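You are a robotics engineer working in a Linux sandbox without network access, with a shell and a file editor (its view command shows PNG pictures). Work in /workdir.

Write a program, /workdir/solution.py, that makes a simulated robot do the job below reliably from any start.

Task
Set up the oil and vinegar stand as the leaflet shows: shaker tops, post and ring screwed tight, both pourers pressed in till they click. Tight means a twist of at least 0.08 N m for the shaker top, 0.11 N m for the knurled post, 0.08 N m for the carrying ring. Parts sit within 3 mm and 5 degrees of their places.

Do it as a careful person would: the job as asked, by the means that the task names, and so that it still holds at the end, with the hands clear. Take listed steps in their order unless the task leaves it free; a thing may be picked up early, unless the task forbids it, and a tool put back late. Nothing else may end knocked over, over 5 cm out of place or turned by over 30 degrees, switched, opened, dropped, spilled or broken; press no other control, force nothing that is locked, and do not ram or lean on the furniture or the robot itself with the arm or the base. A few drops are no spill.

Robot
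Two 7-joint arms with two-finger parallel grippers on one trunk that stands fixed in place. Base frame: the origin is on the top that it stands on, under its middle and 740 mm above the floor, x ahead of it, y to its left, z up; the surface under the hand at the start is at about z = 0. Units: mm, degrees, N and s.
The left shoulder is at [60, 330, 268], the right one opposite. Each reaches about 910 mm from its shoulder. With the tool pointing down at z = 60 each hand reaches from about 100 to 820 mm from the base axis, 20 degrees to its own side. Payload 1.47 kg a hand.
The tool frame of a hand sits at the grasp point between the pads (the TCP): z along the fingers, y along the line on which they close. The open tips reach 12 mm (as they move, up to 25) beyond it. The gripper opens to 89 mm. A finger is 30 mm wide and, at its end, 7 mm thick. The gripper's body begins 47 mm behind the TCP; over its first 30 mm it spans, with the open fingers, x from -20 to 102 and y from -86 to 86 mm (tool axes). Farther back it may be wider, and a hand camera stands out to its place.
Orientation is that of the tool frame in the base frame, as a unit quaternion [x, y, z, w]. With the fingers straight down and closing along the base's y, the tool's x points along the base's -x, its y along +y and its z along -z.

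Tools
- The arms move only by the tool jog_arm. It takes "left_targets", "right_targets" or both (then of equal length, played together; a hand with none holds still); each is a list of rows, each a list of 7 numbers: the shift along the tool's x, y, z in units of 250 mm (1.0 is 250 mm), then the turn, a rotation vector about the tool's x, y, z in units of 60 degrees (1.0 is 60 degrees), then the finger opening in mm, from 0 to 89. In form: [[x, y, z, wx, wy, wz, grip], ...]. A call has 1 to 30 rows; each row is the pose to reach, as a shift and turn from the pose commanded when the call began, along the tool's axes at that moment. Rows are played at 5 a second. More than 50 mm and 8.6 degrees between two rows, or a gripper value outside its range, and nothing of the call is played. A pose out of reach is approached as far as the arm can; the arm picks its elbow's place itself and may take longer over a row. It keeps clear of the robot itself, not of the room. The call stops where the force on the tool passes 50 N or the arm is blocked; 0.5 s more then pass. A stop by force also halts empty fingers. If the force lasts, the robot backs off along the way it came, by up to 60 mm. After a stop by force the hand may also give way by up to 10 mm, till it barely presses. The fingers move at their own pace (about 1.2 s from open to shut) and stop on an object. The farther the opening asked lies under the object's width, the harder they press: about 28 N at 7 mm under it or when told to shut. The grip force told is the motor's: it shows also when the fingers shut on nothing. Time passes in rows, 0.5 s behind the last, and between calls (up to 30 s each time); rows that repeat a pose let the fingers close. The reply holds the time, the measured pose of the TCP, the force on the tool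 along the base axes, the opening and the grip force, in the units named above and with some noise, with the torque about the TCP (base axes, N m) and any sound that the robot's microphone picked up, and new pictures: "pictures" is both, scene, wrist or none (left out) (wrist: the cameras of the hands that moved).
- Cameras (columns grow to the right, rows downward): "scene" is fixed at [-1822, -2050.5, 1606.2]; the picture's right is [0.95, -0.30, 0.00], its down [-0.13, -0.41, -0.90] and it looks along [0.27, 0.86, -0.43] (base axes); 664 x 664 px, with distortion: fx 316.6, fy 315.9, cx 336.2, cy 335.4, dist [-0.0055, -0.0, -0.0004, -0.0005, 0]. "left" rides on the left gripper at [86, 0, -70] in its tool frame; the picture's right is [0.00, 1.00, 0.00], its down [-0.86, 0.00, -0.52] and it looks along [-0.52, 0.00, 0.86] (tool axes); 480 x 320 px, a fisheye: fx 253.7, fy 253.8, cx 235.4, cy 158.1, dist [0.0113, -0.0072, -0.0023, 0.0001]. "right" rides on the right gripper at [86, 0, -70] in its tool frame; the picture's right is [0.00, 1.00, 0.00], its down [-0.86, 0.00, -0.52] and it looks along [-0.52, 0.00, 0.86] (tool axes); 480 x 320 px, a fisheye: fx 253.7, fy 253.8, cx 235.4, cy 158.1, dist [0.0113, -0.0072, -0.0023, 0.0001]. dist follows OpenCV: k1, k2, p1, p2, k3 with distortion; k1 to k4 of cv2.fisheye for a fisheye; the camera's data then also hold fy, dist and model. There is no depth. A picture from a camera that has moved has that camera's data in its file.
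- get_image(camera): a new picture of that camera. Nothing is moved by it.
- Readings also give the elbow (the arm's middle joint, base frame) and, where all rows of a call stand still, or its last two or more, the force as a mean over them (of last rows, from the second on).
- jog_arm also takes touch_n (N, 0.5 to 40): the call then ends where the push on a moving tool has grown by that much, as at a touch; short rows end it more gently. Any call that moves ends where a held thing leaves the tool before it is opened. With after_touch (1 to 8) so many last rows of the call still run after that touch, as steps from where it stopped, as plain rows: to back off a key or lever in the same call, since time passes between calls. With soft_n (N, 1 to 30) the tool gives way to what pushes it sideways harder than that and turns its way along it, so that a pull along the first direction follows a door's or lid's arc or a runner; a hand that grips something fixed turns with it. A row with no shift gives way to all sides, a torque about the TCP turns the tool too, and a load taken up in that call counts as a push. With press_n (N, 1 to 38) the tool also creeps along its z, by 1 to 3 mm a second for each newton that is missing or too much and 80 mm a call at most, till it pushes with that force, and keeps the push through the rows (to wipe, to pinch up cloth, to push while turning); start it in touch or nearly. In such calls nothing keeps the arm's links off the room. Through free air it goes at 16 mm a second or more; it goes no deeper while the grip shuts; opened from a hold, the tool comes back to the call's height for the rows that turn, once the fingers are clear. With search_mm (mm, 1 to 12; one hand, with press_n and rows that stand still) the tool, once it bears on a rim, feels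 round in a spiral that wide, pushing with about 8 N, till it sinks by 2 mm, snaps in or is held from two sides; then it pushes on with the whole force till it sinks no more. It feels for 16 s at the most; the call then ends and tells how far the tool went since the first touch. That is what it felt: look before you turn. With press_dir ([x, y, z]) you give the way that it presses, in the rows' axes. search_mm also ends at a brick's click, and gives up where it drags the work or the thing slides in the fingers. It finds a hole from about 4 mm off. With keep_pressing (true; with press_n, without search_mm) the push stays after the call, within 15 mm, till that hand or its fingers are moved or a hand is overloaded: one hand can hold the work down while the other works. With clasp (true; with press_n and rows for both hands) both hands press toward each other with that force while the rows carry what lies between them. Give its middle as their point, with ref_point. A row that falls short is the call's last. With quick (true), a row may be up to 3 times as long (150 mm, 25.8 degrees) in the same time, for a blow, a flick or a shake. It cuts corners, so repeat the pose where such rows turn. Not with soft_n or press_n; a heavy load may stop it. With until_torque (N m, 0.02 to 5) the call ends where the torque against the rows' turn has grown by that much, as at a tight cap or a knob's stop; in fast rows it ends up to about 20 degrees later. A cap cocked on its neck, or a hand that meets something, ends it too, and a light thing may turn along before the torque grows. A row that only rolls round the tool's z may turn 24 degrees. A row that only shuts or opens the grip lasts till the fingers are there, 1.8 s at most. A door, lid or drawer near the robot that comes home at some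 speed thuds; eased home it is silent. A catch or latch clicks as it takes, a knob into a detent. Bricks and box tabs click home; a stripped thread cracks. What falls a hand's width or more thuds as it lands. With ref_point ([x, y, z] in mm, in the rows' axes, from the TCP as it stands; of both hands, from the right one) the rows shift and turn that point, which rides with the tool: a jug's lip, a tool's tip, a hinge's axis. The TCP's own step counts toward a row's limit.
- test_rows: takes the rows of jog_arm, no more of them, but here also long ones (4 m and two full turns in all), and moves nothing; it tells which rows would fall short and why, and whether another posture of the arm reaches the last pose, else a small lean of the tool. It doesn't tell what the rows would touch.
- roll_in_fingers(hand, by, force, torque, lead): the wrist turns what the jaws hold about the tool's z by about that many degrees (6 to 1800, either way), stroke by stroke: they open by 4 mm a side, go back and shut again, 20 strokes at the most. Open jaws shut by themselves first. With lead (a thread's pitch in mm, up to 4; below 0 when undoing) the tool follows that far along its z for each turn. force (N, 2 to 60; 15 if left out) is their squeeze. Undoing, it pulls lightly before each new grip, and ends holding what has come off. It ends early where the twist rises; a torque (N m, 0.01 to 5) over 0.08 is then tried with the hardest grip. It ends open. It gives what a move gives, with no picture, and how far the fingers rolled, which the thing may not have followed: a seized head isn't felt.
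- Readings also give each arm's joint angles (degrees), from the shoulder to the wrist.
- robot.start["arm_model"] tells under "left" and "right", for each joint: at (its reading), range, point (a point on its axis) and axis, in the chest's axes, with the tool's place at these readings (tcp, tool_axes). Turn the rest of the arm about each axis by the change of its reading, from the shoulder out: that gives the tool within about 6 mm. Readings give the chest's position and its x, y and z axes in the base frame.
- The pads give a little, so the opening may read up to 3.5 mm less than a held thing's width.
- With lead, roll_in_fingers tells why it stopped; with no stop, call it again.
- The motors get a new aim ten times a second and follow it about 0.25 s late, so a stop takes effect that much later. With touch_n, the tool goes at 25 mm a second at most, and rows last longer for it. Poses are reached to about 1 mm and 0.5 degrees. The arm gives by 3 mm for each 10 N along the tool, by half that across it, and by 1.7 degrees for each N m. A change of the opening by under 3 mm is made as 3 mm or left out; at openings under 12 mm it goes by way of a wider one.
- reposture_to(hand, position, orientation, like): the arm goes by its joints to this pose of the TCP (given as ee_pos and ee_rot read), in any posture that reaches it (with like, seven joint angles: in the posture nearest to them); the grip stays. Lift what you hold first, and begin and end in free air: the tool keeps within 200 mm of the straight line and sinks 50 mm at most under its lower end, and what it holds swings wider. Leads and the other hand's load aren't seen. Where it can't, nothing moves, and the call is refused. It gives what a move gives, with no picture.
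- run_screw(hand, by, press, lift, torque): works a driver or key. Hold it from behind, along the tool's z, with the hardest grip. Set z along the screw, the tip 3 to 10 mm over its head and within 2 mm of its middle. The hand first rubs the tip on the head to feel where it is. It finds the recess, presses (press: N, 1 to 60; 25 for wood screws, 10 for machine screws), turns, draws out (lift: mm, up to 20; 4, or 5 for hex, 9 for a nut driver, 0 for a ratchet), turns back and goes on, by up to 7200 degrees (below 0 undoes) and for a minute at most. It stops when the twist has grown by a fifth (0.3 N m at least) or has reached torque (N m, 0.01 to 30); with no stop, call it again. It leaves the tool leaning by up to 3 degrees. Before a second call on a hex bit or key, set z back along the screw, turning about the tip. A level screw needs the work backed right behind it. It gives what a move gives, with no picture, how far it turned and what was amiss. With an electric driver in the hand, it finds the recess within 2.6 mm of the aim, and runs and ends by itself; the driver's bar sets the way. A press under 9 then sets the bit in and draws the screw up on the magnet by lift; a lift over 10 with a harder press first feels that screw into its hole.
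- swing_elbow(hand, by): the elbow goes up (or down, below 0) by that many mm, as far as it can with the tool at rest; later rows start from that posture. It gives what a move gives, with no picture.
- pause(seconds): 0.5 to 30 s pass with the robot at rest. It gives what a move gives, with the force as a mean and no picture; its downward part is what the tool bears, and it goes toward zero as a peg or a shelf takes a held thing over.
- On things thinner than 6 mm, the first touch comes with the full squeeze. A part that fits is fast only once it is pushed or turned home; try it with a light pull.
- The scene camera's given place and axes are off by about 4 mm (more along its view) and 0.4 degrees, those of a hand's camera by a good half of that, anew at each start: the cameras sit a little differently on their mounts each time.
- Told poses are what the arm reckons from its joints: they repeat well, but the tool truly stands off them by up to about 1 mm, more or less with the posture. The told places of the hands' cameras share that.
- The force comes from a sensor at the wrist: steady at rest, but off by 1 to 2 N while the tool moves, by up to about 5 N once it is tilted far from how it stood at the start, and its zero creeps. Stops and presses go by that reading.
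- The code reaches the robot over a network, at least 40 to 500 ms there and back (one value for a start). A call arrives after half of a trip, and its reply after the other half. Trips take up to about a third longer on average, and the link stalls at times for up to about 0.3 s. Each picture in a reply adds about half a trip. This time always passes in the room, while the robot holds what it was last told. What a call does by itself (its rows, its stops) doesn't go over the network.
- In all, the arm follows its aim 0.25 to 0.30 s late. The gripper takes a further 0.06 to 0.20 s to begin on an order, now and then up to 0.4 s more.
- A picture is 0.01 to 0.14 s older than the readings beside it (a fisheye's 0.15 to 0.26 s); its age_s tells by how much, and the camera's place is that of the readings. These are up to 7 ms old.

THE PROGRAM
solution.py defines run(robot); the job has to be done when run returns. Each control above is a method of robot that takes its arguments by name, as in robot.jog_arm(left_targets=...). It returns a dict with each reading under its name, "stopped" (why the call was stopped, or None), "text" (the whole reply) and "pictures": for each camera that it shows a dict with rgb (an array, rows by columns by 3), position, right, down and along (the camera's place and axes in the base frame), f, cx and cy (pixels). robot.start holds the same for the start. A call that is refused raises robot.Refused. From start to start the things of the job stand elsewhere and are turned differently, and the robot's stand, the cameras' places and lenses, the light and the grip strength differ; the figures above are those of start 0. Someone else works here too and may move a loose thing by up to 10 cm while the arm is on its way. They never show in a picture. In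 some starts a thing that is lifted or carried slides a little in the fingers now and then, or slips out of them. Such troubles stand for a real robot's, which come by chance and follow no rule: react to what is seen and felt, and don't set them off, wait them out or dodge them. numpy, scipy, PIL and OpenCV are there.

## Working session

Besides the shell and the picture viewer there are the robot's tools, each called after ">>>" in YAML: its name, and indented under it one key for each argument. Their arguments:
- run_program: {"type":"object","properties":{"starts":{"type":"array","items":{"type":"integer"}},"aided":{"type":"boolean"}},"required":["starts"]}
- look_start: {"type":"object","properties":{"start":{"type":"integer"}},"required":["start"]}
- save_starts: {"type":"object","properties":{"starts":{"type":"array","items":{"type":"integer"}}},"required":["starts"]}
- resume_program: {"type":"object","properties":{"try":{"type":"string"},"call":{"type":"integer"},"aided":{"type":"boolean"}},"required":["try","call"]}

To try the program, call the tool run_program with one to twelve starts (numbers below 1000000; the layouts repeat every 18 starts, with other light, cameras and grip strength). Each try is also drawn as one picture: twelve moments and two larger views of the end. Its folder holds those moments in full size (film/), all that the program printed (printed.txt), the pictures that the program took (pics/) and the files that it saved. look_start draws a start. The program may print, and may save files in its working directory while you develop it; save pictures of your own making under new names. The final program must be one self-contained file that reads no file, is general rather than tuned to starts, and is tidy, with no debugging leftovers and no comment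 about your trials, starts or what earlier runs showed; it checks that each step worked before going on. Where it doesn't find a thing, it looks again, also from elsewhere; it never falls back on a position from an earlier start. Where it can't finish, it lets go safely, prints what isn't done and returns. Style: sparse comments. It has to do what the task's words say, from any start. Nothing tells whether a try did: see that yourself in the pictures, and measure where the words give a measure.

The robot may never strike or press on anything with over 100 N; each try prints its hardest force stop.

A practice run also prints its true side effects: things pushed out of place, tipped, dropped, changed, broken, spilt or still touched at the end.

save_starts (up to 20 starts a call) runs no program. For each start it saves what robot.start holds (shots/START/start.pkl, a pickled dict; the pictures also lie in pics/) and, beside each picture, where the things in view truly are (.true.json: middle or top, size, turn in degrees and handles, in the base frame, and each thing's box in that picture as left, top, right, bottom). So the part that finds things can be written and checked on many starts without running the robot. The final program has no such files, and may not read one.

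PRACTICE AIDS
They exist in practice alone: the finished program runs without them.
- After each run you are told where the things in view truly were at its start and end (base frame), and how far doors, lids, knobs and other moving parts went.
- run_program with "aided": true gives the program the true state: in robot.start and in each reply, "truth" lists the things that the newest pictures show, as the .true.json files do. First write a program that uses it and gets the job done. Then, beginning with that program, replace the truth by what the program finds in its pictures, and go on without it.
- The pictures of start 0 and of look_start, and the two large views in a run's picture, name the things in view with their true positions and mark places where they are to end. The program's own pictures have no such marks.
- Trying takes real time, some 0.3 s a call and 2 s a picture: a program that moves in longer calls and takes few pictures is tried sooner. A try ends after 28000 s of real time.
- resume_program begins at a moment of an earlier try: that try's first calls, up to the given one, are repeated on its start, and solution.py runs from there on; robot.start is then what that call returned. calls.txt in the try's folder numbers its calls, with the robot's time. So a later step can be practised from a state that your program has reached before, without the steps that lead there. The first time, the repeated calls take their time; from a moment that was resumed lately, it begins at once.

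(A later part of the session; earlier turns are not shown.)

```bash
cd /workdir && ls -la . src dev && wc -l src/*.py && cat dev/build.sh && cat src/a_geom.py src/b_shapes.py
```

```text
.:
total 76
drwxr-xr-x  9 agent agent  4096 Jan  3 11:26 .
drwxr-xr-x 22 root  root   4096 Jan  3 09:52 ..
drwxr-xr-x  2 agent agent  4096 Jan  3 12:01 __pycache__
drwxr-xr-x  3 agent agent  4096 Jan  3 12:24 dev
drwxr-xr-x  2 agent agent  4096 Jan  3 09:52 pics
drwxr-xr-x 30 agent agent  4096 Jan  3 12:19 runs
drwxr-xr-x 38 agent agent  4096 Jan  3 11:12 shots
-rw-r--r--  1 agent agent 40292 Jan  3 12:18 solution.py
drwxr-xr-x  2 agent agent  4096 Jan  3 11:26 src
drwxr-xr-x  3 agent agent  4096 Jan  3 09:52 start0

dev:
total 140
drwxr-xr-x 3 agent agent 4096 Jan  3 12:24 .
drwxr-xr-x 9 agent agent 4096 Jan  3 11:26 ..
-rw-r--r-- 1 agent agent 3170 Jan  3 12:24 aid.py
-rw-r--r-- 1 agent agent  584 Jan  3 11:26 aid_detect.py
-rw-r--r-- 1 agent agent 2730 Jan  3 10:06 base.py
-rwxr-xr-x 1 agent agent  161 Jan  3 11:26 build.sh
-rw-r--r-- 1 agent agent 1378 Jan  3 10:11 cam.py
-rw-r--r-- 1 agent agent 1100 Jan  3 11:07 dims.py
-rw-r--r-- 1 agent agent 2757 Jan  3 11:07 dims2.py
-rw-r--r-- 1 agent agent  925 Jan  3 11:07 dims3.py
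-rw-r--r-- 1 agent agent 1324 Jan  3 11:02 e1.py
-rw-r--r-- 1 agent agent 3142 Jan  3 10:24 ex.py
-rw-r--r-- 1 agent agent 2564 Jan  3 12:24 feas.py
-rw-r--r-- 1 agent agent 1328 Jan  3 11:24 fing.py
-rw-r--r-- 1 agent agent 2401 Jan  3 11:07 joint.py
-rw-r--r-- 1 agent agent 2410 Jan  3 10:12 kin.py
-rwxr-xr-x 1 agent agent   63 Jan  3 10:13 last.sh
drwxr-xr-x 2 agent agent 4096 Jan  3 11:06 lib
-rw-r--r-- 1 agent agent 2605 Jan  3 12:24 load.py
-rwxr-xr-x 1 agent agent  410 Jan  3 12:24 log.sh
-rw-r--r-- 1 agent agent  964 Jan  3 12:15 margins.py
-rwxr-xr-x 1 agent agent   61 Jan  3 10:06 mk.sh
-rw-r--r-- 1 agent agent  611 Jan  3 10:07 mont.py
-rw-r--r-- 1 agent agent 1871 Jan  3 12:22 replay.py
-rw-r--r-- 1 agent agent  547 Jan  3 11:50 show.py
-rw-r--r-- 1 agent agent  435 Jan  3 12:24 survey.py
-rw-r--r-- 1 agent agent 1741 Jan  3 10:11 t1.py
-rw-r--r-- 1 agent agent  466 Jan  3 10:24 t2.py
-rw-r--r-- 1 agent agent 1347 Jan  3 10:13 t3.py
-rw-r--r-- 1 agent agent  924 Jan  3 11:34 t4.py
-rw-r--r-- 1 agent agent 1672 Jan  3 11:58 t5.py
-rw-r--r-- 1 agent agent 1436 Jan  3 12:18 t6.py
-rw-r--r-- 1 agent agent  516 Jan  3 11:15 truthpose.py
-rw-r--r-- 1 agent agent 1545 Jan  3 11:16 why.py
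-rw-r--r-- 1 agent agent  926 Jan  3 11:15 world.py

src:
total 72
drwxr-xr-x 2 agent agent  4096 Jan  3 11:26 .
drwxr-xr-x 9 agent agent  4096 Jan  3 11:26 ..
-rw-r--r-- 1 agent agent  2119 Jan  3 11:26 a_geom.py
-rw-r--r-- 1 agent agent  8032 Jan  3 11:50 b_shapes.py
-rw-r--r-- 1 agent agent  7548 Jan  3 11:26 c_arm.py
-rw-r--r-- 1 agent agent  6393 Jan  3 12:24 d_view.py
-rw-r--r-- 1 agent agent  3661 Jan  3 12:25 e_parts.py
-rw-r--r-- 1 agent agent 11299 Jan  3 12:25 f_cell.py
-rw-r--r-- 1 agent agent  4958 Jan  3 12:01 h_sight.py
-rw-r--r-- 1 agent agent 11734 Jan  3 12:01 j_job.py
   79 src/a_geom.py
  169 src/b_shapes.py
  168 src/c_arm.py
  125 src/d_view.py
   82 src/e_parts.py
  203 src/f_cell.py
   95 src/h_sight.py
  250 src/j_job.py
 1171 total
#!/bin/bash
cd /workdir; cat src/*.py > solution.py; for f in "$@"; do cat dev/$f.py >> solution.py; done; python -m py_compile solution.py && wc -l solution.py
"""Sets up the oil and vinegar stand: finds the parts with the hand cameras, then fits them in the leaflet's order."""
from collections import namedtuple

import cv2
import numpy as np
from scipy.sparse.csgraph import dijkstra
from scipy.spatial.distance import cdist
from scipy.spatial.transform import Rotation

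HANDS = ('left', 'right')
OPEN = 89.0
UP = np.array([0, 0, 1.])
RNG = np.random.default_rng(0)


class Trouble(Exception):
    """A step did not go as planned."""


# ---------------------------------------------------------------- poses (4 x 4, mm and degrees)

def unit(v):
    return v / (np.linalg.norm(v, axis=-1, keepdims=True) + 1e-12)


def frame(position=(0, 0, 0), turn=(0, 0, 0)):
    position, turn = np.broadcast_arrays(np.asarray(position, float), np.asarray(turn, float))
    T = np.tile(np.eye(4), turn.shape[:-1] + (1, 1))
    T[..., :3, :3] = Rotation.from_rotvec(np.radians(turn).reshape(-1, 3)).as_matrix().reshape(turn.shape + (3,))
    T[..., :3, 3] = position
    return T


def at(x=0, y=0, z=0):
    return frame(np.stack(np.broadcast_arrays(x, y, z), -1))


def rot_y(angle):
    return frame(turn=np.multiply.outer(angle, [0, 1, 0]))


def rot_z(angle):
    return frame(turn=np.multiply.outer(angle, [0, 0, 1]))


def turn_of(T):
    return Rotation.from_matrix(T[..., :3, :3]).as_rotvec(degrees=True)


def inv(T):
    return np.linalg.inv(T)


def apply(T, points):
    return points @ np.swapaxes(T[..., :3, :3], -1, -2) + T[..., None, :3, 3]


def length(v):
    return np.linalg.norm(v, axis=-1)


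def angle_between(a, b):
    return np.degrees(np.arccos(np.clip(np.sum(unit(a) * unit(b), -1), -1, 1)))


def pointing_down(yaw, pitch=0):
    """A positive pitch raises the camera's side of the hand."""
    return rot_z(yaw) @ rot_y(180 + np.asarray(pitch))


def between(A, B, step, angle):
    """Poses on the straight way from A to B, without A."""
    D = inv(A) @ B
    shift, turn = D[:3, 3], turn_of(D)
    n = int(max(length(shift) / step, length(turn) / angle)) + 1
    share = np.arange(1, n + 1)[:, None] / n
    return A @ frame(share * shift, share * turn)


# ---------------------------------------------------------------- shapes

# How a material stands out at its outline: the change of red, green and blue. PLAIN takes any contrast.
PLAIN, YELLOW, RED, DARK, HOLE, UNSEEN = range(6)
TINTS = np.array([[0, 0, 0], [.7, .7, -1.4], [1.4, -.7, -.7], [-.6, -.6, -.6], [-.6, -.6, -.6]])


def slab(x0, x1, y0, y1, z0, z1, tint=PLAIN):
    """A solid is an upright box or cone: middle x, y, z, half sizes, lower and upper radius, tint."""
    return [(x0 + x1) / 2, (y0 + y1) / 2, (z0 + z1) / 2, abs(x1 - x0) / 2, abs(y1 - y0) / 2, (z1 - z0) / 2, 0, 0, tint]


def square(half, z0, z1, tint=PLAIN, x=0, y=0):
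    return slab(x - half, x + half, y - half, y + half, z0, z1, tint)


def drum(r, z0, z1, tint=PLAIN, x=0, y=0):
    return [x, y, (z0 + z1) / 2, 0, 0, (z1 - z0) / 2, r, r, tint]


def cones(outline, tint=PLAIN):
    return [[0, 0, (z0 + z1) / 2, 0, 0, (z1 - z0) / 2, r0, r1, tint] for (r0, z0), (r1, z1) in zip(outline, outline[1:])]


def distance_to(solids, points):
    d = points[:, None] - solids[:, :3]
    radius = solids[:, 6] + (solids[:, 7] - solids[:, 6]) * np.clip(.5 + .5 * d[..., 2] / solids[:, 5], 0, 1)
    dx, dy, dz = np.moveaxis(np.abs(d) - solids[:, 3:6], -1, 0)
    across = np.hypot(np.maximum(dx, 0), np.maximum(dy, 0)) + np.minimum(np.maximum(dx, dy), 0) - radius
    return (np.hypot(np.maximum(across, 0), np.maximum(dz, 0)) + np.minimum(np.maximum(across, dz), 0)).min(-1)


def along_line(a, b, spacing):
    n = max(1, int(length(b - a) / spacing))
    return a + (np.arange(n)[:, None] + .5) / n * (b - a)


def round_about(radius, spacing):
    a = np.linspace(0, 2 * np.pi, max(8, int(2 * np.pi * radius / spacing)), endpoint=False)
    return np.c_[np.cos(a), np.sin(a), 0 * a]


def solid_edges(solid, eye, spacing):
    """Rows of point, direction, outward direction and tint along the edges of a solid that face the eye."""
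    middle, (a, b, c, r0, r1, tint), up = solid[:3], solid[3:], np.array([0, 0, 1.])
    creases, lines = [], []
    if a:
        corners = middle + np.array([[a, b, 0], [-a, b, 0], [-a, -b, 0], [a, -b, 0]])
        for p, q in zip(corners, np.roll(corners, 1, 0)):
            face = unit(np.cross(up, q - p))
            creases += [(along_line(p, q, spacing) + c * end, face, end) for end in (up, -up)]
            creases.append((along_line(p - c * up, p + c * up, spacing), face, unit(p - q)))
    else:
        if r0 == r1:
            ring = round_about(r0, spacing)
            creases += [(middle + r0 * ring + c * end, ring, end) for end in (up, -up)]
        e = eye - middle
        cosine = ((r0 + r1) / 2 + e[2] * (r1 - r0) / (2 * c)) / (np.hypot(*e[:2]) + 1e-9)
        for sign in (1, -1) if abs(cosine) < .98 else ():
            heading = np.arctan2(e[1], e[0]) + sign * np.arccos(cosine)
            side = np.array([np.cos(heading), np.sin(heading), 0])
            p, q = middle - c * up + r0 * side, middle + c * up + r1 * side
            lines.append((along_line(p, q, spacing), unit(q - p), side))
    for points, one, two in creases:
        points, one, two = np.broadcast_arrays(points, one, two)
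        facing = [np.sum((eye - points) * face, 1) > 0 for face in (one, two)]
        keep = facing[0] | facing[1] if tint in (PLAIN, HOLE) else facing[0] ^ facing[1]
        lines.append((points[keep], np.cross(one, two)[keep], one[keep] if tint == HOLE else (one + two)[keep]))
    return [np.hstack(np.broadcast_arrays(*line, TINTS[int(tint)])) for line in lines]


class Thing:
    """A rigid thing made of solids, and perhaps a hoop (radius, wire radius, height) in its x-z plane.
    It may ride on a host. Its pose is None while it is not found."""
    host = hoop = None

    def __init__(self, name, solids, pose=None):
        self.name, self.solids, self.local, hoop = name, np.array(solids, float), pose, self.hoop
        self.hull = self.solids
        if hoop:
            outer = hoop[0] + hoop[1]
            self.hull = np.vstack([self.solids, slab(-outer, outer, -hoop[1], hoop[1], hoop[2] - outer, hoop[2] + outer)])
        half = self.hull[:, 3:6] + self.hull[:, 6:8].max(1, keepdims=True) * [1, 1, 0]
        self.low, self.high = (self.hull[:, :3] - half).min(0), (self.hull[:, :3] + half).max(0)
        ring = round_about(16, 2 * np.pi)
        self.shell = np.array([np.vstack([
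            s[:3] + ring * (s[6] + k * (s[7] - s[6])) + ring / np.abs(ring).max(1, keepdims=True) * s[3:6] + [0, 0, (2 * k - 1) * s[5]]
            for k in (0, .5, 1)]) for s in self.hull])

    @property
    def pose(self):
        if self.host is None:
            return self.local
        return None if self.host.pose is None else self.host.pose @ self.local

    @pose.setter
    def pose(self, pose):
        self.local = pose if self.host is None else inv(self.host.pose) @ pose

    def ride_on(self, host):
        pose, self.host = self.pose, host
        self.pose = pose

    @property
    def middle(self):
        return apply(self.pose, (self.low + self.high)[None] / 2)[0]

    def distance(self, points, far=100, solids=None):
        local = apply(inv(self.pose), points.reshape(-1, 3))
        near = ((local > self.low - far) & (local < self.high + far)).all(1)
        d = np.full(len(local), 1e3)
        d[near] = distance_to(self.hull if solids is None else solids, local[near])
        return d.reshape(points.shape[:-1])

    def hides(self, points, eye):
        middle, size = self.middle, length(self.high - self.low) / 2
        way = unit(eye - points)
        nearest = np.sum((middle - points) * way, 1)
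        passing = length(points + nearest[:, None] * way - middle) < size
        steps = np.maximum(nearest[passing, None] - size, 0) + np.linspace(1, 2 * size, int(min(size, 70)))
        steps = np.minimum(steps, length(eye - points[passing])[:, None])
        hidden = np.zeros(len(points), bool)
        samples = points[passing, None] + steps[..., None] * way[passing, None]
        hidden[passing] = (self.distance(samples, 0, self.solids) < -.3).any(1)
        return hidden

    def edges(self, eye, spacing):
        out = [line for solid in self.solids if solid[8] != UNSEEN for line in solid_edges(solid, eye, spacing)]
        if self.hoop:
            ring = round_about(self.hoop[0], spacing)[:, [0, 2, 1]]
            core, tangent = ring * self.hoop[0] + [0, 0, self.hoop[2]], np.cross(ring, [0, 1, 0])
            for side in np.multiply.outer([1, -1], unit(np.cross(tangent, eye - core))):
                out.append(np.hstack(np.broadcast_arrays(core + self.hoop[1] * side, tangent, side, TINTS[YELLOW])))
        return np.vstack(out)

    def balls(self):
        out = []
        for x, y, z, a, b, c, r0, r1, _ in self.hull:
            r = max(a, b, r0, r1)
            if c > 2:
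                out += [[x, y, z + dz, r] for dz in np.linspace(-1, 1, int(c / r) + 1) * max(c - r, 0)]
        return np.array(out)


def tip_reach(opening):
    """How far the finger tips lie beyond the TCP."""
    return np.sqrt(55 ** 2 - (opening / 2 - 9) ** 2) - 30


FINGER_ENDS = [slab(-14.75, 14.75, side * 44.9, side * 52.5, -6, 12, DARK) for side in (1, -1)]


def hand_solids(opening):
    tip, y = tip_reach(opening), opening / 2
    return [slab(-22, 22, -50, 50, -120, -58)] + [solid for side in (1, -1) for solid in (
        slab(-16.5, 16.5, side * (y - .5), side * (y + 12), tip - 50, tip + 1),
        slab(-20, 20, side * (y + 1), side * (y + 44), tip - 110, tip - 42))]


def hand_balls(opening):
    tip, y = tip_reach(opening), opening / 2
    finger = [[x, y + 3.5, tip - 3.5, 3.5] for x in (-12, 0, 12)]
    finger += [[x, y + 6.5, tip - dz, 7] for x in (-9, 9) for dz in (18, 32, 46)]
    finger += [[0, y + 12, tip - 58, 15], [0, y + 31, tip - 73, 16], [0, 30, -68, 24], [0, 22, -110, 32]]
    body = [[0, 0, -68, 24], [-38, 0, -101, 24], [88, 0, -80, 24], [58, 0, -110, 18], [0, 0, -155, 48],
            [0, 0, -205, 42], [0, 0, -250, 45]]
    return np.vstack([finger, np.multiply(finger, [1, -1, 1, 1]), body])
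```

```bash
cd /workdir && cat src/c_arm.py src/d_view.py
```

```text
# ---------------------------------------------------------------- arms

FOLDED = np.array([0, -45, 0, 125, 0, 100, 0.])


class Arm:
    """One arm's kinematics, with the third joint kept still (at zero the elbow is up), and its jog commands."""

    def __init__(self, robot, side, readings):
        self.robot, self.side, self.readings = robot, side, readings
        model = readings['arm_model'][side]
        chest = at(*readings['chest position'])
        chest[:3, :3] = np.transpose(readings['chest axes'])
        self.zero = np.array(model['at'])
        self.limits = np.array(model['range']) + [4, -4]
        self.limits[5, 0] = 12
        self.points = apply(chest, np.array(model['point']))
        self.axes = unit(np.array(model['axis']) @ chest[:3, :3].T)
        self.cross = np.cross(np.eye(3), self.axes[:, None])
        tool = at(*model['tcp'])
        tool[:3, :3] = np.transpose(model['tool_axes'])
        self.tool = chest @ tool
        self.base = self.points[0] * [1, 1, 0]
        self.aim, self.grip = self.pose, min(self.width, OPEN)
        self.load = self.hold = None
        self.heard = ''
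        self.parked = FOLDED

    def read(self, name):
        return np.array(self.readings[f'{self.side}_{name}'], float)

    @property
    def pose(self):
        return frame(self.read('ee_pos'), Rotation.from_quat(self.read('ee_rot')).as_rotvec(degrees=True))

    @property
    def joints(self):
        return self.read('joint angles')

    @property
    def width(self):
        return float(self.read('width'))

    def forward(self, q):
        """Tool poses, joint points and joint axes for rows of joint angles."""
        a = np.radians(q - self.zero)[:, :, None, None]
        turns = np.eye(3) + np.sin(a) * self.cross + (1 - np.cos(a)) * (self.cross @ self.cross)
        T = np.tile(np.eye(4), (len(q), 1, 1))
        points, axes = np.empty((2, len(q), 7, 3))
        R, t = T[:, :3, :3], T[:, :3, 3]
        for i in range(7):
            points[:, i], axes[:, i] = R @ self.points[i] + t, R @ self.axes[i]
            R[:] = R @ turns[:, i]
            t[:] = points[:, i] - R @ self.points[i]
        return T @ self.tool, points, axes

    def facing(self, points):
        d = points - self.base
        return np.degrees(np.arctan2(d[..., 1], d[..., 0])) * np.sign(self.axes[0, 2])

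    def solve(self, poses, seed=None):
        """Joint angles for the poses, and which of the poses are within reach."""
        poses = poses.reshape(-1, 4, 4)
        q = np.zeros((len(poses), 7)) + ([0, 0, 0, 105, 0, 75, 0] if seed is None else seed)
        if seed is None:
            q[:, 0] = self.facing(poses[:, :3, 3] - 250 * poses[:, :3, 2])
            T, _, axes = self.forward(q)
            D = inv(T) @ poses
            roll = np.degrees(np.arctan2(D[:, 1, 0] - D[:, 0, 1], D[:, 0, 0] + D[:, 1, 1]))
            q[:, 6] = roll * np.sign(np.sum(axes[:, 6] * T[:, :3, 2], 1))
        left = np.arange(len(q))
        for _ in range(25):
            if not len(left):
                break
            T, points, axes = self.forward(q[left])
            miss = np.hstack([(poses[left, :3, 3] - T[:, :3, 3]) / 300, np.radians(turn_of(poses[left] @ inv(T)))])
            J = np.concatenate([np.cross(axes, T[:, None, :3, 3] - points) / 300, axes], 2)
            J[:, 2] = 0
            step = (J @ np.linalg.solve(J.transpose(0, 2, 1) @ J + 2e-3 * np.eye(6), miss[..., None]))[..., 0]
            q[left] += np.degrees(step / np.maximum(1, 2 * np.abs(step).max(1, keepdims=True)))
            left = left[np.abs(miss).max(1) > 5e-4]
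        q = (q + 180) % 360 - 180
        ok = self.allows(q)
        ok[left] = False
        return q, ok

    def allows(self, q):
        return ((q > self.limits[:, 0]) & (q < self.limits[:, 1])).all(-1) & (q[..., 3] > 24)

    def links(self, q):
        """Tool poses, and balls round the upper arm and the forearm."""
        T, points, axes = self.forward(q)
        shoulder, elbow, wrist = points[:, 1], points[:, 3], points[:, 5]
        bend = wrist + axes[:, 4] * np.sum((elbow - wrist) * axes[:, 4], 1, keepdims=True)
        centres = [wrist + (bend - wrist) * k for k in (0, .2, .4, .6, .8, 1)]
        centres += [elbow, points[:, 2], (points[:, 2] + shoulder) / 2, (wrist + T[:, :3, 3] - 247 * T[:, :3, 2]) / 2]
        return T, np.stack(centres, 1), np.array([55, 48, 48, 50, 50, 50, 68, 62, 68, 52.])

    def balls(self, q, opening, load=None):
        T, centres, radii = self.links(q)
        hand = hand_balls(opening) if load is None else np.vstack([hand_balls(opening), load])
        return np.hstack([centres, apply(T, hand[:, :3])]), np.r_[radii, hand[:, 3]]

    def load_balls(self):
        if self.load is None:
            return None
        balls = self.load.balls()
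        return np.c_[apply(self.load.local, balls[:, :3]), balls[:, 3]]

    def spill_angle(self, q):
        if self.load is None or not self.load.spills:
            return np.zeros(len(q))
        return angle_between((self.forward(q)[0] @ self.load.local)[:, :3, 2], UP)

    def levelled(self, q):
        """Postures near to these in which an open vessel in the hand stands upright."""
        if not self.spill_angle(q).any():
            return q
        poses = self.forward(q)[0]
        axis = (poses @ self.load.local)[:, :3, 2]
        righting = frame(turn=unit(np.cross(axis, UP)) * angle_between(axis, UP)[:, None])
        poses[:, :3, :3] = (righting @ poses)[:, :3, :3]
        q, ok = self.solve(poses, q)
        return q[ok]

    def call(self, tool, **options):
        try:
            reply = getattr(self.robot, tool)(**options)
        except self.robot.Refused as refusal:
            raise Trouble(f'{tool} was refused: {refusal}')
        self.readings.update(reply)
        self.heard += str(reply.get('heard', ''))
        return reply

    def jog(self, poses, hold=0, **options):
        """Plays the poses as rows. Returns the reply; only a stop that the options ask for is no trouble."""
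        D = inv(self.aim) @ poses
        rows = np.c_[D[:, :3, 3] / 250, turn_of(D) / 60, np.full(len(D), self.grip)].tolist()
        reply = self.call('jog_arm', pictures='none', **{f'{self.side}_targets': rows + rows[-1:] * hold}, **options)
        short = any('out of reach' in key for key in reply)
        self.aim = self.pose if reply['stopped'] or short or 'press_n' in options else poses[-1]
        if reply['stopped'] and not ('asked' in reply['stopped'] or 'press_n' in options) or short:
            raise Trouble(reply['stopped'] or 'out of reach')
        return reply

    def follow(self, poses, hold=0, **options):
        for start in range(0, len(poses), 26):
            reply = self.jog(poses[start:start + 26], hold if start + 26 >= len(poses) else 0, **options)
            if reply['stopped']:
                break
        return reply

    def straight(self, pose, step=25, hold=0, **options):
        return self.follow(between(self.aim, pose, step, 5), hold, **options)

        self.grip = float(np.clip(opening, 0, OPEN))
        return self.jog(self.aim[None])

    def repose(self, q):
        pose = self.forward(q[None])[0][0]
        reply = self.call('reposture_to', hand=self.side, position=pose[:3, 3].tolist(), like=q.tolist(),
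                          orientation=Rotation.from_matrix(pose[:3, :3]).as_quat().tolist())
        self.aim = self.pose if reply['stopped'] else pose
        if reply['stopped']:
            raise Trouble(reply['stopped'])


# ---------------------------------------------------------------- pictures

def told_pose(picture):
    pose = at(*picture['position'])
    pose[:3, :3] = Rotation.from_matrix(np.transpose([picture[k] for k in ('right', 'down', 'along')])).as_matrix()
    return pose


class View:
    """One fisheye picture, with the camera's pose and the things that stood in its way."""

    def __init__(self, picture, pose, blockers=()):
        self.pose, self.blockers = pose, blockers
        self.focal, self.centre = np.array([picture['f'], picture['fy']]), np.array([picture['cx'], picture['cy']])
        self.lens = np.r_[picture['dist'][::-1], 1]
        self.image = 130 * np.log(cv2.GaussianBlur(np.asarray(picture['rgb'], np.float32), (0, 0), .6) + 30)

    @property
    def eye(self):
        return self.pose[:3, 3]

    def project(self, points):
        p = (points - self.eye) @ self.pose[:3, :3]
        r = np.hypot(p[..., 0], p[..., 1]) + 1e-9
        angle = np.arctan2(r, p[..., 2])
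        bent = angle * np.polyval(self.lens, np.minimum(angle, 1.2) ** 2)
        return p[..., :2] * (bent / r)[..., None] * self.focal + self.centre

    def inside(self, uv, border=3):
        size = np.array(self.image.shape[1::-1]) - 1
        return ((uv > border) & (uv < size - border)).all(-1) & (length((uv - self.centre) / self.focal) < 1.04)

    def sample(self, image, uv):
        uv = uv.astype(np.float32)
        return cv2.remap(image, uv[..., 0], uv[..., 1], cv2.INTER_LINEAR, borderMode=cv2.BORDER_REPLICATE)

    def covered(self, things, grow=2):
        """The pixels that the things cover."""
        mask = np.zeros(self.image.shape[:2], np.uint8)
        for thing in things:
            for points in apply(thing.pose, thing.shell):
                points = points[angle_between(points - self.eye, self.pose[:3, 2]) < 85]
                if len(points) > 2:
                    cv2.fillConvexPoly(mask, cv2.convexHull(np.rint(self.project(points)).astype(np.int32)), 1)
        return cv2.dilate(mask, np.ones((2 * grow + 1,) * 2, np.uint8)) > 0

    def visible_edges(self, thing, others):
        spacing = max(1.5, length(thing.middle - self.eye) / 80)
        edges = thing.edges(apply(inv(thing.pose), self.eye[None])[0], spacing)
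        world = apply(thing.pose, edges[:, :3])
        keep = self.inside(self.project(world))
        for blocker in [thing, *self.blockers, *others]:
            keep[keep] = ~blocker.hides(world[keep], self.eye)
        return edges[keep]

    def across_edges(self, pose, edges, reach):
        """Where the edge points fall, their outward normals, and the contrast at half-pixel steps along these."""
        points, tangents, outward, tints = np.hsplit(edges, 4)
        uv, ahead, out = self.project(apply(pose, np.stack([points, points + .2 * tangents, points + .2 * outward])))
        normals = unit(ahead - uv) @ [[0, 1], [-1, 0]]
        normals *= np.sign(np.sum(normals * (out - uv), 1, keepdims=True))
        offsets = np.arange(-reach - .5, reach + .75, .5)
        colours = self.sample(self.image, uv[:, None] + offsets[:, None] * normals[:, None])
        drop = colours[:, :-2] - colours[:, 2:]
        plain = np.where(tints.any(1), .3, 1)[:, None] * length(drop)
        return uv, normals, np.maximum(np.sum(drop * tints[:, None], -1), plain)


def nearest_edge(contrast):
    """Offset in pixels and contrast of the best peak near the middle of each row."""
    n, size = contrast.shape
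    offsets = (np.arange(size) - size // 2) / 2
    peak = np.zeros((n, size))
    middle = contrast[:, 1:-1]
    peak[:, 1:-1] = middle * ((middle >= contrast[:, :-2]) & (middle > contrast[:, 2:]))
    best = np.clip(np.argmax(np.sqrt(peak) * np.exp(-offsets ** 2 / 4), 1), 1, size - 2)
    a, b, c = (contrast[np.arange(n), best + k] for k in (-1, 0, 1))
    return offsets[best] + np.clip((c - a) / (4 * (2 * b - a - c) + 1e-6), -.3, .3), peak[np.arange(n), best]


def fit(thing, views, sigma, pivot=None, others=()):
    """Moves the thing, by shifts and turns of about sigma in the pivot's axes, till its edges meet the pictures'.
    Returns the share of its visible edges that found one."""
    pivot = at(*thing.middle) if pivot is None else pivot
    start, sigma, move = inv(pivot) @ thing.pose, np.array(sigma, float), np.zeros(6)

    def posed(moves):
        return pivot @ frame(moves[..., :3] * sigma[:3], moves[..., 3:] * sigma[3:]) @ start

    def measure(reach):
        slopes, contrasts = [], []
        for view, edges in seen:
            uv, normals, contrast = view.across_edges(thing.pose, edges, reach)
            shifted = view.project(apply(posed(move + .01 * np.eye(6)), edges[:, :3]))
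            slopes.append(np.sum((shifted - uv) * normals, -1).T / .01)
            contrasts.append(contrast)
        return np.vstack(slopes), np.vstack(contrasts)

    for spread in (1.1, .3):
        seen = [(view, edges) for view in views if len(edges := view.visible_edges(thing, others))]
        if sum(len(edges) for _, edges in seen) < 12:
            return 0.
        slopes, contrast = measure(40)
        some = RNG.permutation(len(slopes))[:350]
        slopes, contrast = slopes[some] * spread, contrast[some] / (contrast[some] + 20)
        scale, best = np.sqrt(np.mean(np.sum(slopes ** 2, 1))), np.zeros((1, 6))
        for share in (1, .35, .12):
            blur = np.clip(.5 * share * scale, 1, 5)
            score = cv2.GaussianBlur(contrast, (0, 1), blur) - .7 * cv2.GaussianBlur(contrast, (0, 1), 3 * blur + 4)
            trials = np.vstack([best, best[RNG.integers(len(best), size=1200)] + share * RNG.normal(size=(1200, 6))])
            columns = np.clip(np.rint(2 * trials @ slopes.T + 80).astype(int), 0, 160)
            merit = score[np.arange(len(slopes)), columns].mean(1) - .001 * np.sum((move + spread * trials) ** 2, 1)
            best = trials[np.argsort(-merit)[:10]]
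        move = move + spread * best[0]
        thing.pose = posed(move)
    for _ in range(4):
        slopes, contrast = measure(3)
        offset, strength = nearest_edge(contrast)
        weight = strength / (strength + 15) / (1 + (offset / .6) ** 2) ** 2
        weighted = slopes.T * weight
        move = move + np.linalg.solve(weighted @ slopes + np.eye(6), weighted @ offset - move)
        thing.pose = posed(move)
    return float(np.mean((np.abs(offset) < 1) & (strength > 7)))
```

```bash
cd /workdir && cat src/e_parts.py src/h_sight.py
```

```text
# ---------------------------------------------------------------- the things of the job

# A part is gripped at spot, where it is width wide, with the finger tips depth beyond that point.
# Pitch 0 is a hand that comes down the spot's z axis; one that comes from the side sits higher by shift.
Hold = namedtuple('Hold', 'spot width depth shift pitches')
FROM_ABOVE = (0, 15, -15, 30, -30, 45, 60, 75, 90, 105)
ANY_WAY = (0, 30, -30, 45, -45, 60, -60, 75, -75, 90, -90, 105, -105, 120, -120, 135, -135, 150, -150, 180)


class Part(Thing):
    """A part with z along its axis. The first hold serves to fit it, the others only to move it."""
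    rolls = spins = np.arange(0, 360, 15)
    turns = travel = 0
    spills = False

    def __init__(self, name):
        super().__init__(name, self.solids)
        self.turned, self.placed = 0, False


class Shaker(Part):
    solids = [square(17.05, 0, 45.9), drum(12.2, 45.9, 57), drum(9.6, 56, 57, HOLE)]
    holds = [Hold(at(z=37), 34, 9, 0, FROM_ABOVE), Hold(at(z=25), 34, 9, 0, ANY_WAY)]
    rolls = spins = np.arange(0, 360, 90)
    rests = [at(), at(z=17) @ rot_y(90)]
    overlap, spills = 16, True


class Top(Part):
    solids = [drum(16, 0, 15), drum(12, 15, 17, UNSEEN)]
    holds = [Hold(at(z=9), 32.8, 5, 14, FROM_ABOVE), Hold(at(z=8), 32.8, 6, 0, ANY_WAY)]
    rests = [at(), at(z=16.5) @ rot_y(90), at(z=17) @ rot_y(180)]
    overlap, turns, travel, twist = 5, 1.5, 3.5, holds[0]


class Post(Part):
    solids = [drum(8.6, 0, 14, YELLOW), drum(5.8, 14, 106, YELLOW), drum(9.9, 106, 129.5, YELLOW),
              drum(3.1, 129.5, 139.5, YELLOW)]
    holds = [Hold(at(z=118), 20, 9, 0, FROM_ABOVE), Hold(at(z=70), 12, 7, 0, ANY_WAY)]
    rests = [at(z=9) @ rot_y(89.4)]
    overlap, turns, travel, twist = 7, 3, 4, holds[0]


class Ring(Part):
    solids, hoop = [drum(8.7, 0, 13.5, YELLOW), drum(5, 13.5, 18, UNSEEN)], (16.9, 2.8, 36)
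    holds = [Hold(at(z=36), 40.7, 6, -5, (98, 90, 82, 105)), Hold(at(z=7), 17.6, 7, 0, ANY_WAY),
             Hold(frame([0, 0, 28], [-8, 0, 0]) @ rot_y(90), 57, 6, 0, (90, -90))]
    rolls = np.array([90, 270])
    rests = [at(z=10.6) @ rot_y(98) @ rot_z(90)]
    overlap, turns, travel, twist = 6, 3, 4, Hold(at(z=36), 6.5, 4, 0, ())


class Bottle(Part):
    solids = [drum(22.4, 0, 70), *cones([(22.4, 70), (20.8, 81), (16.1, 89), (10.75, 95)]), drum(10.75, 95, 116),
              drum(8.6, 115, 116, HOLE)]
    holds = [Hold(at(z=106), 22, 8, 6, FROM_ABOVE), Hold(at(z=55), 45.5, 12, 0, ANY_WAY)]
    rests = [at(), at(z=23) @ rot_y(90)]
    overlap, spills = 20, True


class Pourer(Part):
    solids = [*cones([(5.6, 0), (7.8, 17.4)], RED), drum(10.9, 17.4, 28.5), *cones([(3.6, 28.5), (1.5, 62)])]
    holds = [Hold(at(z=23), 21.6, 8, 11, (90, 82, 98, 75, 105)), Hold(at(z=23), 21.6, 8, 0, ANY_WAY),
             Hold(at(z=31) @ rot_y(90), 62, 8, 0, (0, 180))]
    rests = [at(z=11) @ rot_y(90)]
    overlap, travel = 15, 1


SQUARE_SEATS = [(-45.5, -36.2), (45.5, -36.2)]
ROUND_SEATS = [(-58.2, 30), (58.2, 30)]
STUD = (0, 12)
PLINTH = [slab(-100, 100, -70, 70, 17.8, 18.8), slab(-99, 99, -69, 69, 0, 17, UNSEEN),
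          drum(3.5, 19, 31.5, YELLOW, *STUD),
          *(square(20.2, 19, 36.2, YELLOW, *xy) for xy in SQUARE_SEATS),
          *(drum(26.5, 19, 40.2, YELLOW, *xy) for xy in ROUND_SEATS)]
BLOCK = [slab(-100, 100, -28, 28, 0, 20, RED)]
LEAFLET = [slab(-210, 210, 0, 1, 0, 305), slab(-209, 209, 2, 100, 0, 290, UNSEEN)]
LEAFLET_LEAN = frame([0, -95, 0], [-29.5, 0, 0])
MAST = [drum(52, 0, 45), drum(38, 45, 92), slab(-105, 72, -25, 25, 90, 110),
        *(slab(-60 - z / 4, 42 - z / 4.5, -20, 20, z, z + 130) for z in range(110, 900, 130))]


# ---------------------------------------------------------------- looking

class Sight:
    """Takes pictures and keeps the poses of the cell's things up to date."""

    def __init__(self, cell):
        self.cell = cell
        self.told = {arm: inv(arm.pose) @ told_pose(cell.readings['pictures'][arm.side]) for arm in cell.arms}
        self.mounts, self.finger_views, self.last = {}, {arm: [] for arm in cell.arms}, {}
        for arm in cell.arms:
            self.take_in(arm, cell.readings['pictures'][arm.side])

    def calibrate(self, arm, picture):
        """Finds where the camera truly sits from the outline of the open fingers."""
        views, fingers = self.finger_views[arm], Thing('fingers', FINGER_ENDS, at())
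        views.append(View(picture, self.told[arm]))
        fit(fingers, views, [2, 2, 3.5, .2, .2, .2], self.told[arm])
        self.mounts[arm] = inv(fingers.pose) @ self.told[arm]

    def take_in(self, arm, picture):
        if arm not in self.mounts or arm.width > OPEN - 1 and len(self.finger_views[arm]) < 5:
            self.calibrate(arm, picture)
        blockers = [Thing('hand', hand_solids(arm.width), arm.pose), self.cell.trunk]
        for each in self.cell.arms:
            centres, radii = each.balls(each.joints[None], each.width)
            solids = [drum(r, z - r, z + r, PLAIN, x, y) for (x, y, z), r in zip(centres[0], radii)]
            blockers.append(Thing('arm', solids[:10] if each is arm else solids, at()))
        self.last[arm] = View(picture, arm.pose @ self.mounts[arm], blockers)
        return self.last[arm]

    def look(self, arm):
        arm.call('pause', seconds=.5)
        return self.take_in(arm, arm.robot.get_image(camera=arm.side)['pictures'][arm.side])

    def refit(self, thing, view, sigma, pivot=None):
        """Corrects the thing's pose from the picture, and tells whether it was seen there."""
        before = thing.pose
        support = fit(thing, [view], sigma, pivot, [other for other in self.cell.found() if other is not thing])
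        if support < .3:
            thing.pose = before
        return support >= .3

    def best_view(self, need):
        """The arm and joint angles that show the most of what is needed for the least travel."""
        cell, n, options = self.cell, 300, []
        loaded = [arm for arm in cell.arms if arm.load]
        for arm in loaded or cell.arms:
            if cell.wall[:3].any():
                places = SPOTS[RNG.choice(len(need), n, p=need / need.sum())] + RNG.normal([0, 0, 300], [130, 130, 60], (n, 3))
            else:
                places = RNG.uniform([270, -130, 350], [400, 130, 420], (n, 3))
            turns = pointing_down(0, RNG.uniform(-25, 0, n)) if not loaded else at(*-arm.pose[:3, 3]) @ arm.pose
            poses = frame(places) @ rot_z(RNG.uniform(0, 360, n)) @ turns
            q, ok = arm.solve(poses)
            ok[ok] = cell.gaps(arm, q[ok], OPEN, arm.load_balls(), cell.other(arm).parked) > 30
            view = self.last[arm]
            spots = apply(view.pose @ inv(poses[ok] @ self.mounts[arm]), SPOTS)
            gain = quality(view, spots, view.blockers[:1]) @ need
            effort = 120 + np.abs(q[ok] - arm.joints).max(1) + np.abs(cell.other(arm).joints - cell.other(arm).parked).max()
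            options += zip(gain / effort, [arm] * n, q[ok])
        if not options:
            raise Trouble('no place to look from')
        return max(options, key=lambda option: option[0])[1:]

    def search(self, centre, spread):
        """Looks from place to place, first round the centre, till all things are found."""
        cell, views = self.cell, []
        need = np.exp(-(length(SPOTS - centre * [1, 1, 0]) / spread) ** 2 / 2) + .01
        for _ in range(24):
            missing = [thing for thing in cell.things if thing.local is None]
            cell.floor = max([0] + [265 if thing.name == 'leaflet' else thing.high[2] for thing in missing])
            if not missing:
                return
            to_wall = SPOTS @ cell.wall[:3] + cell.wall[3]
            need *= np.where((to_wall > 100) & (to_wall < 1100), 1, .1)
            arm, joints = self.best_view(need)
            if arm.load is None and arm.grip < OPEN:
                arm.set_grip(OPEN)
            cell.take_turn(arm, joints)
            views.append(self.look(arm))
            need *= 1 - .8 * quality(views[-1], SPOTS, [*views[-1].blockers, *cell.found()])
            self.detect(views)
        raise Trouble('not found: ' + ', '.join(thing.name for thing in missing))


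SPOTS = np.mgrid[20:900:40, -620:640:40, 0:1].reshape(3, -1).T


def quality(view, points, things):
    """How well the view shows the points, from 0 to 1."""
    uv = view.project(points)
    hidden = view.sample(view.covered(things).astype(np.float32), uv.reshape(-1, len(SPOTS), 2)).reshape(uv.shape[:-1])
    return view.inside(uv, 12) * (1 - hidden) * np.clip((750 - length(points - view.eye)) / 350, .05, 1)
```

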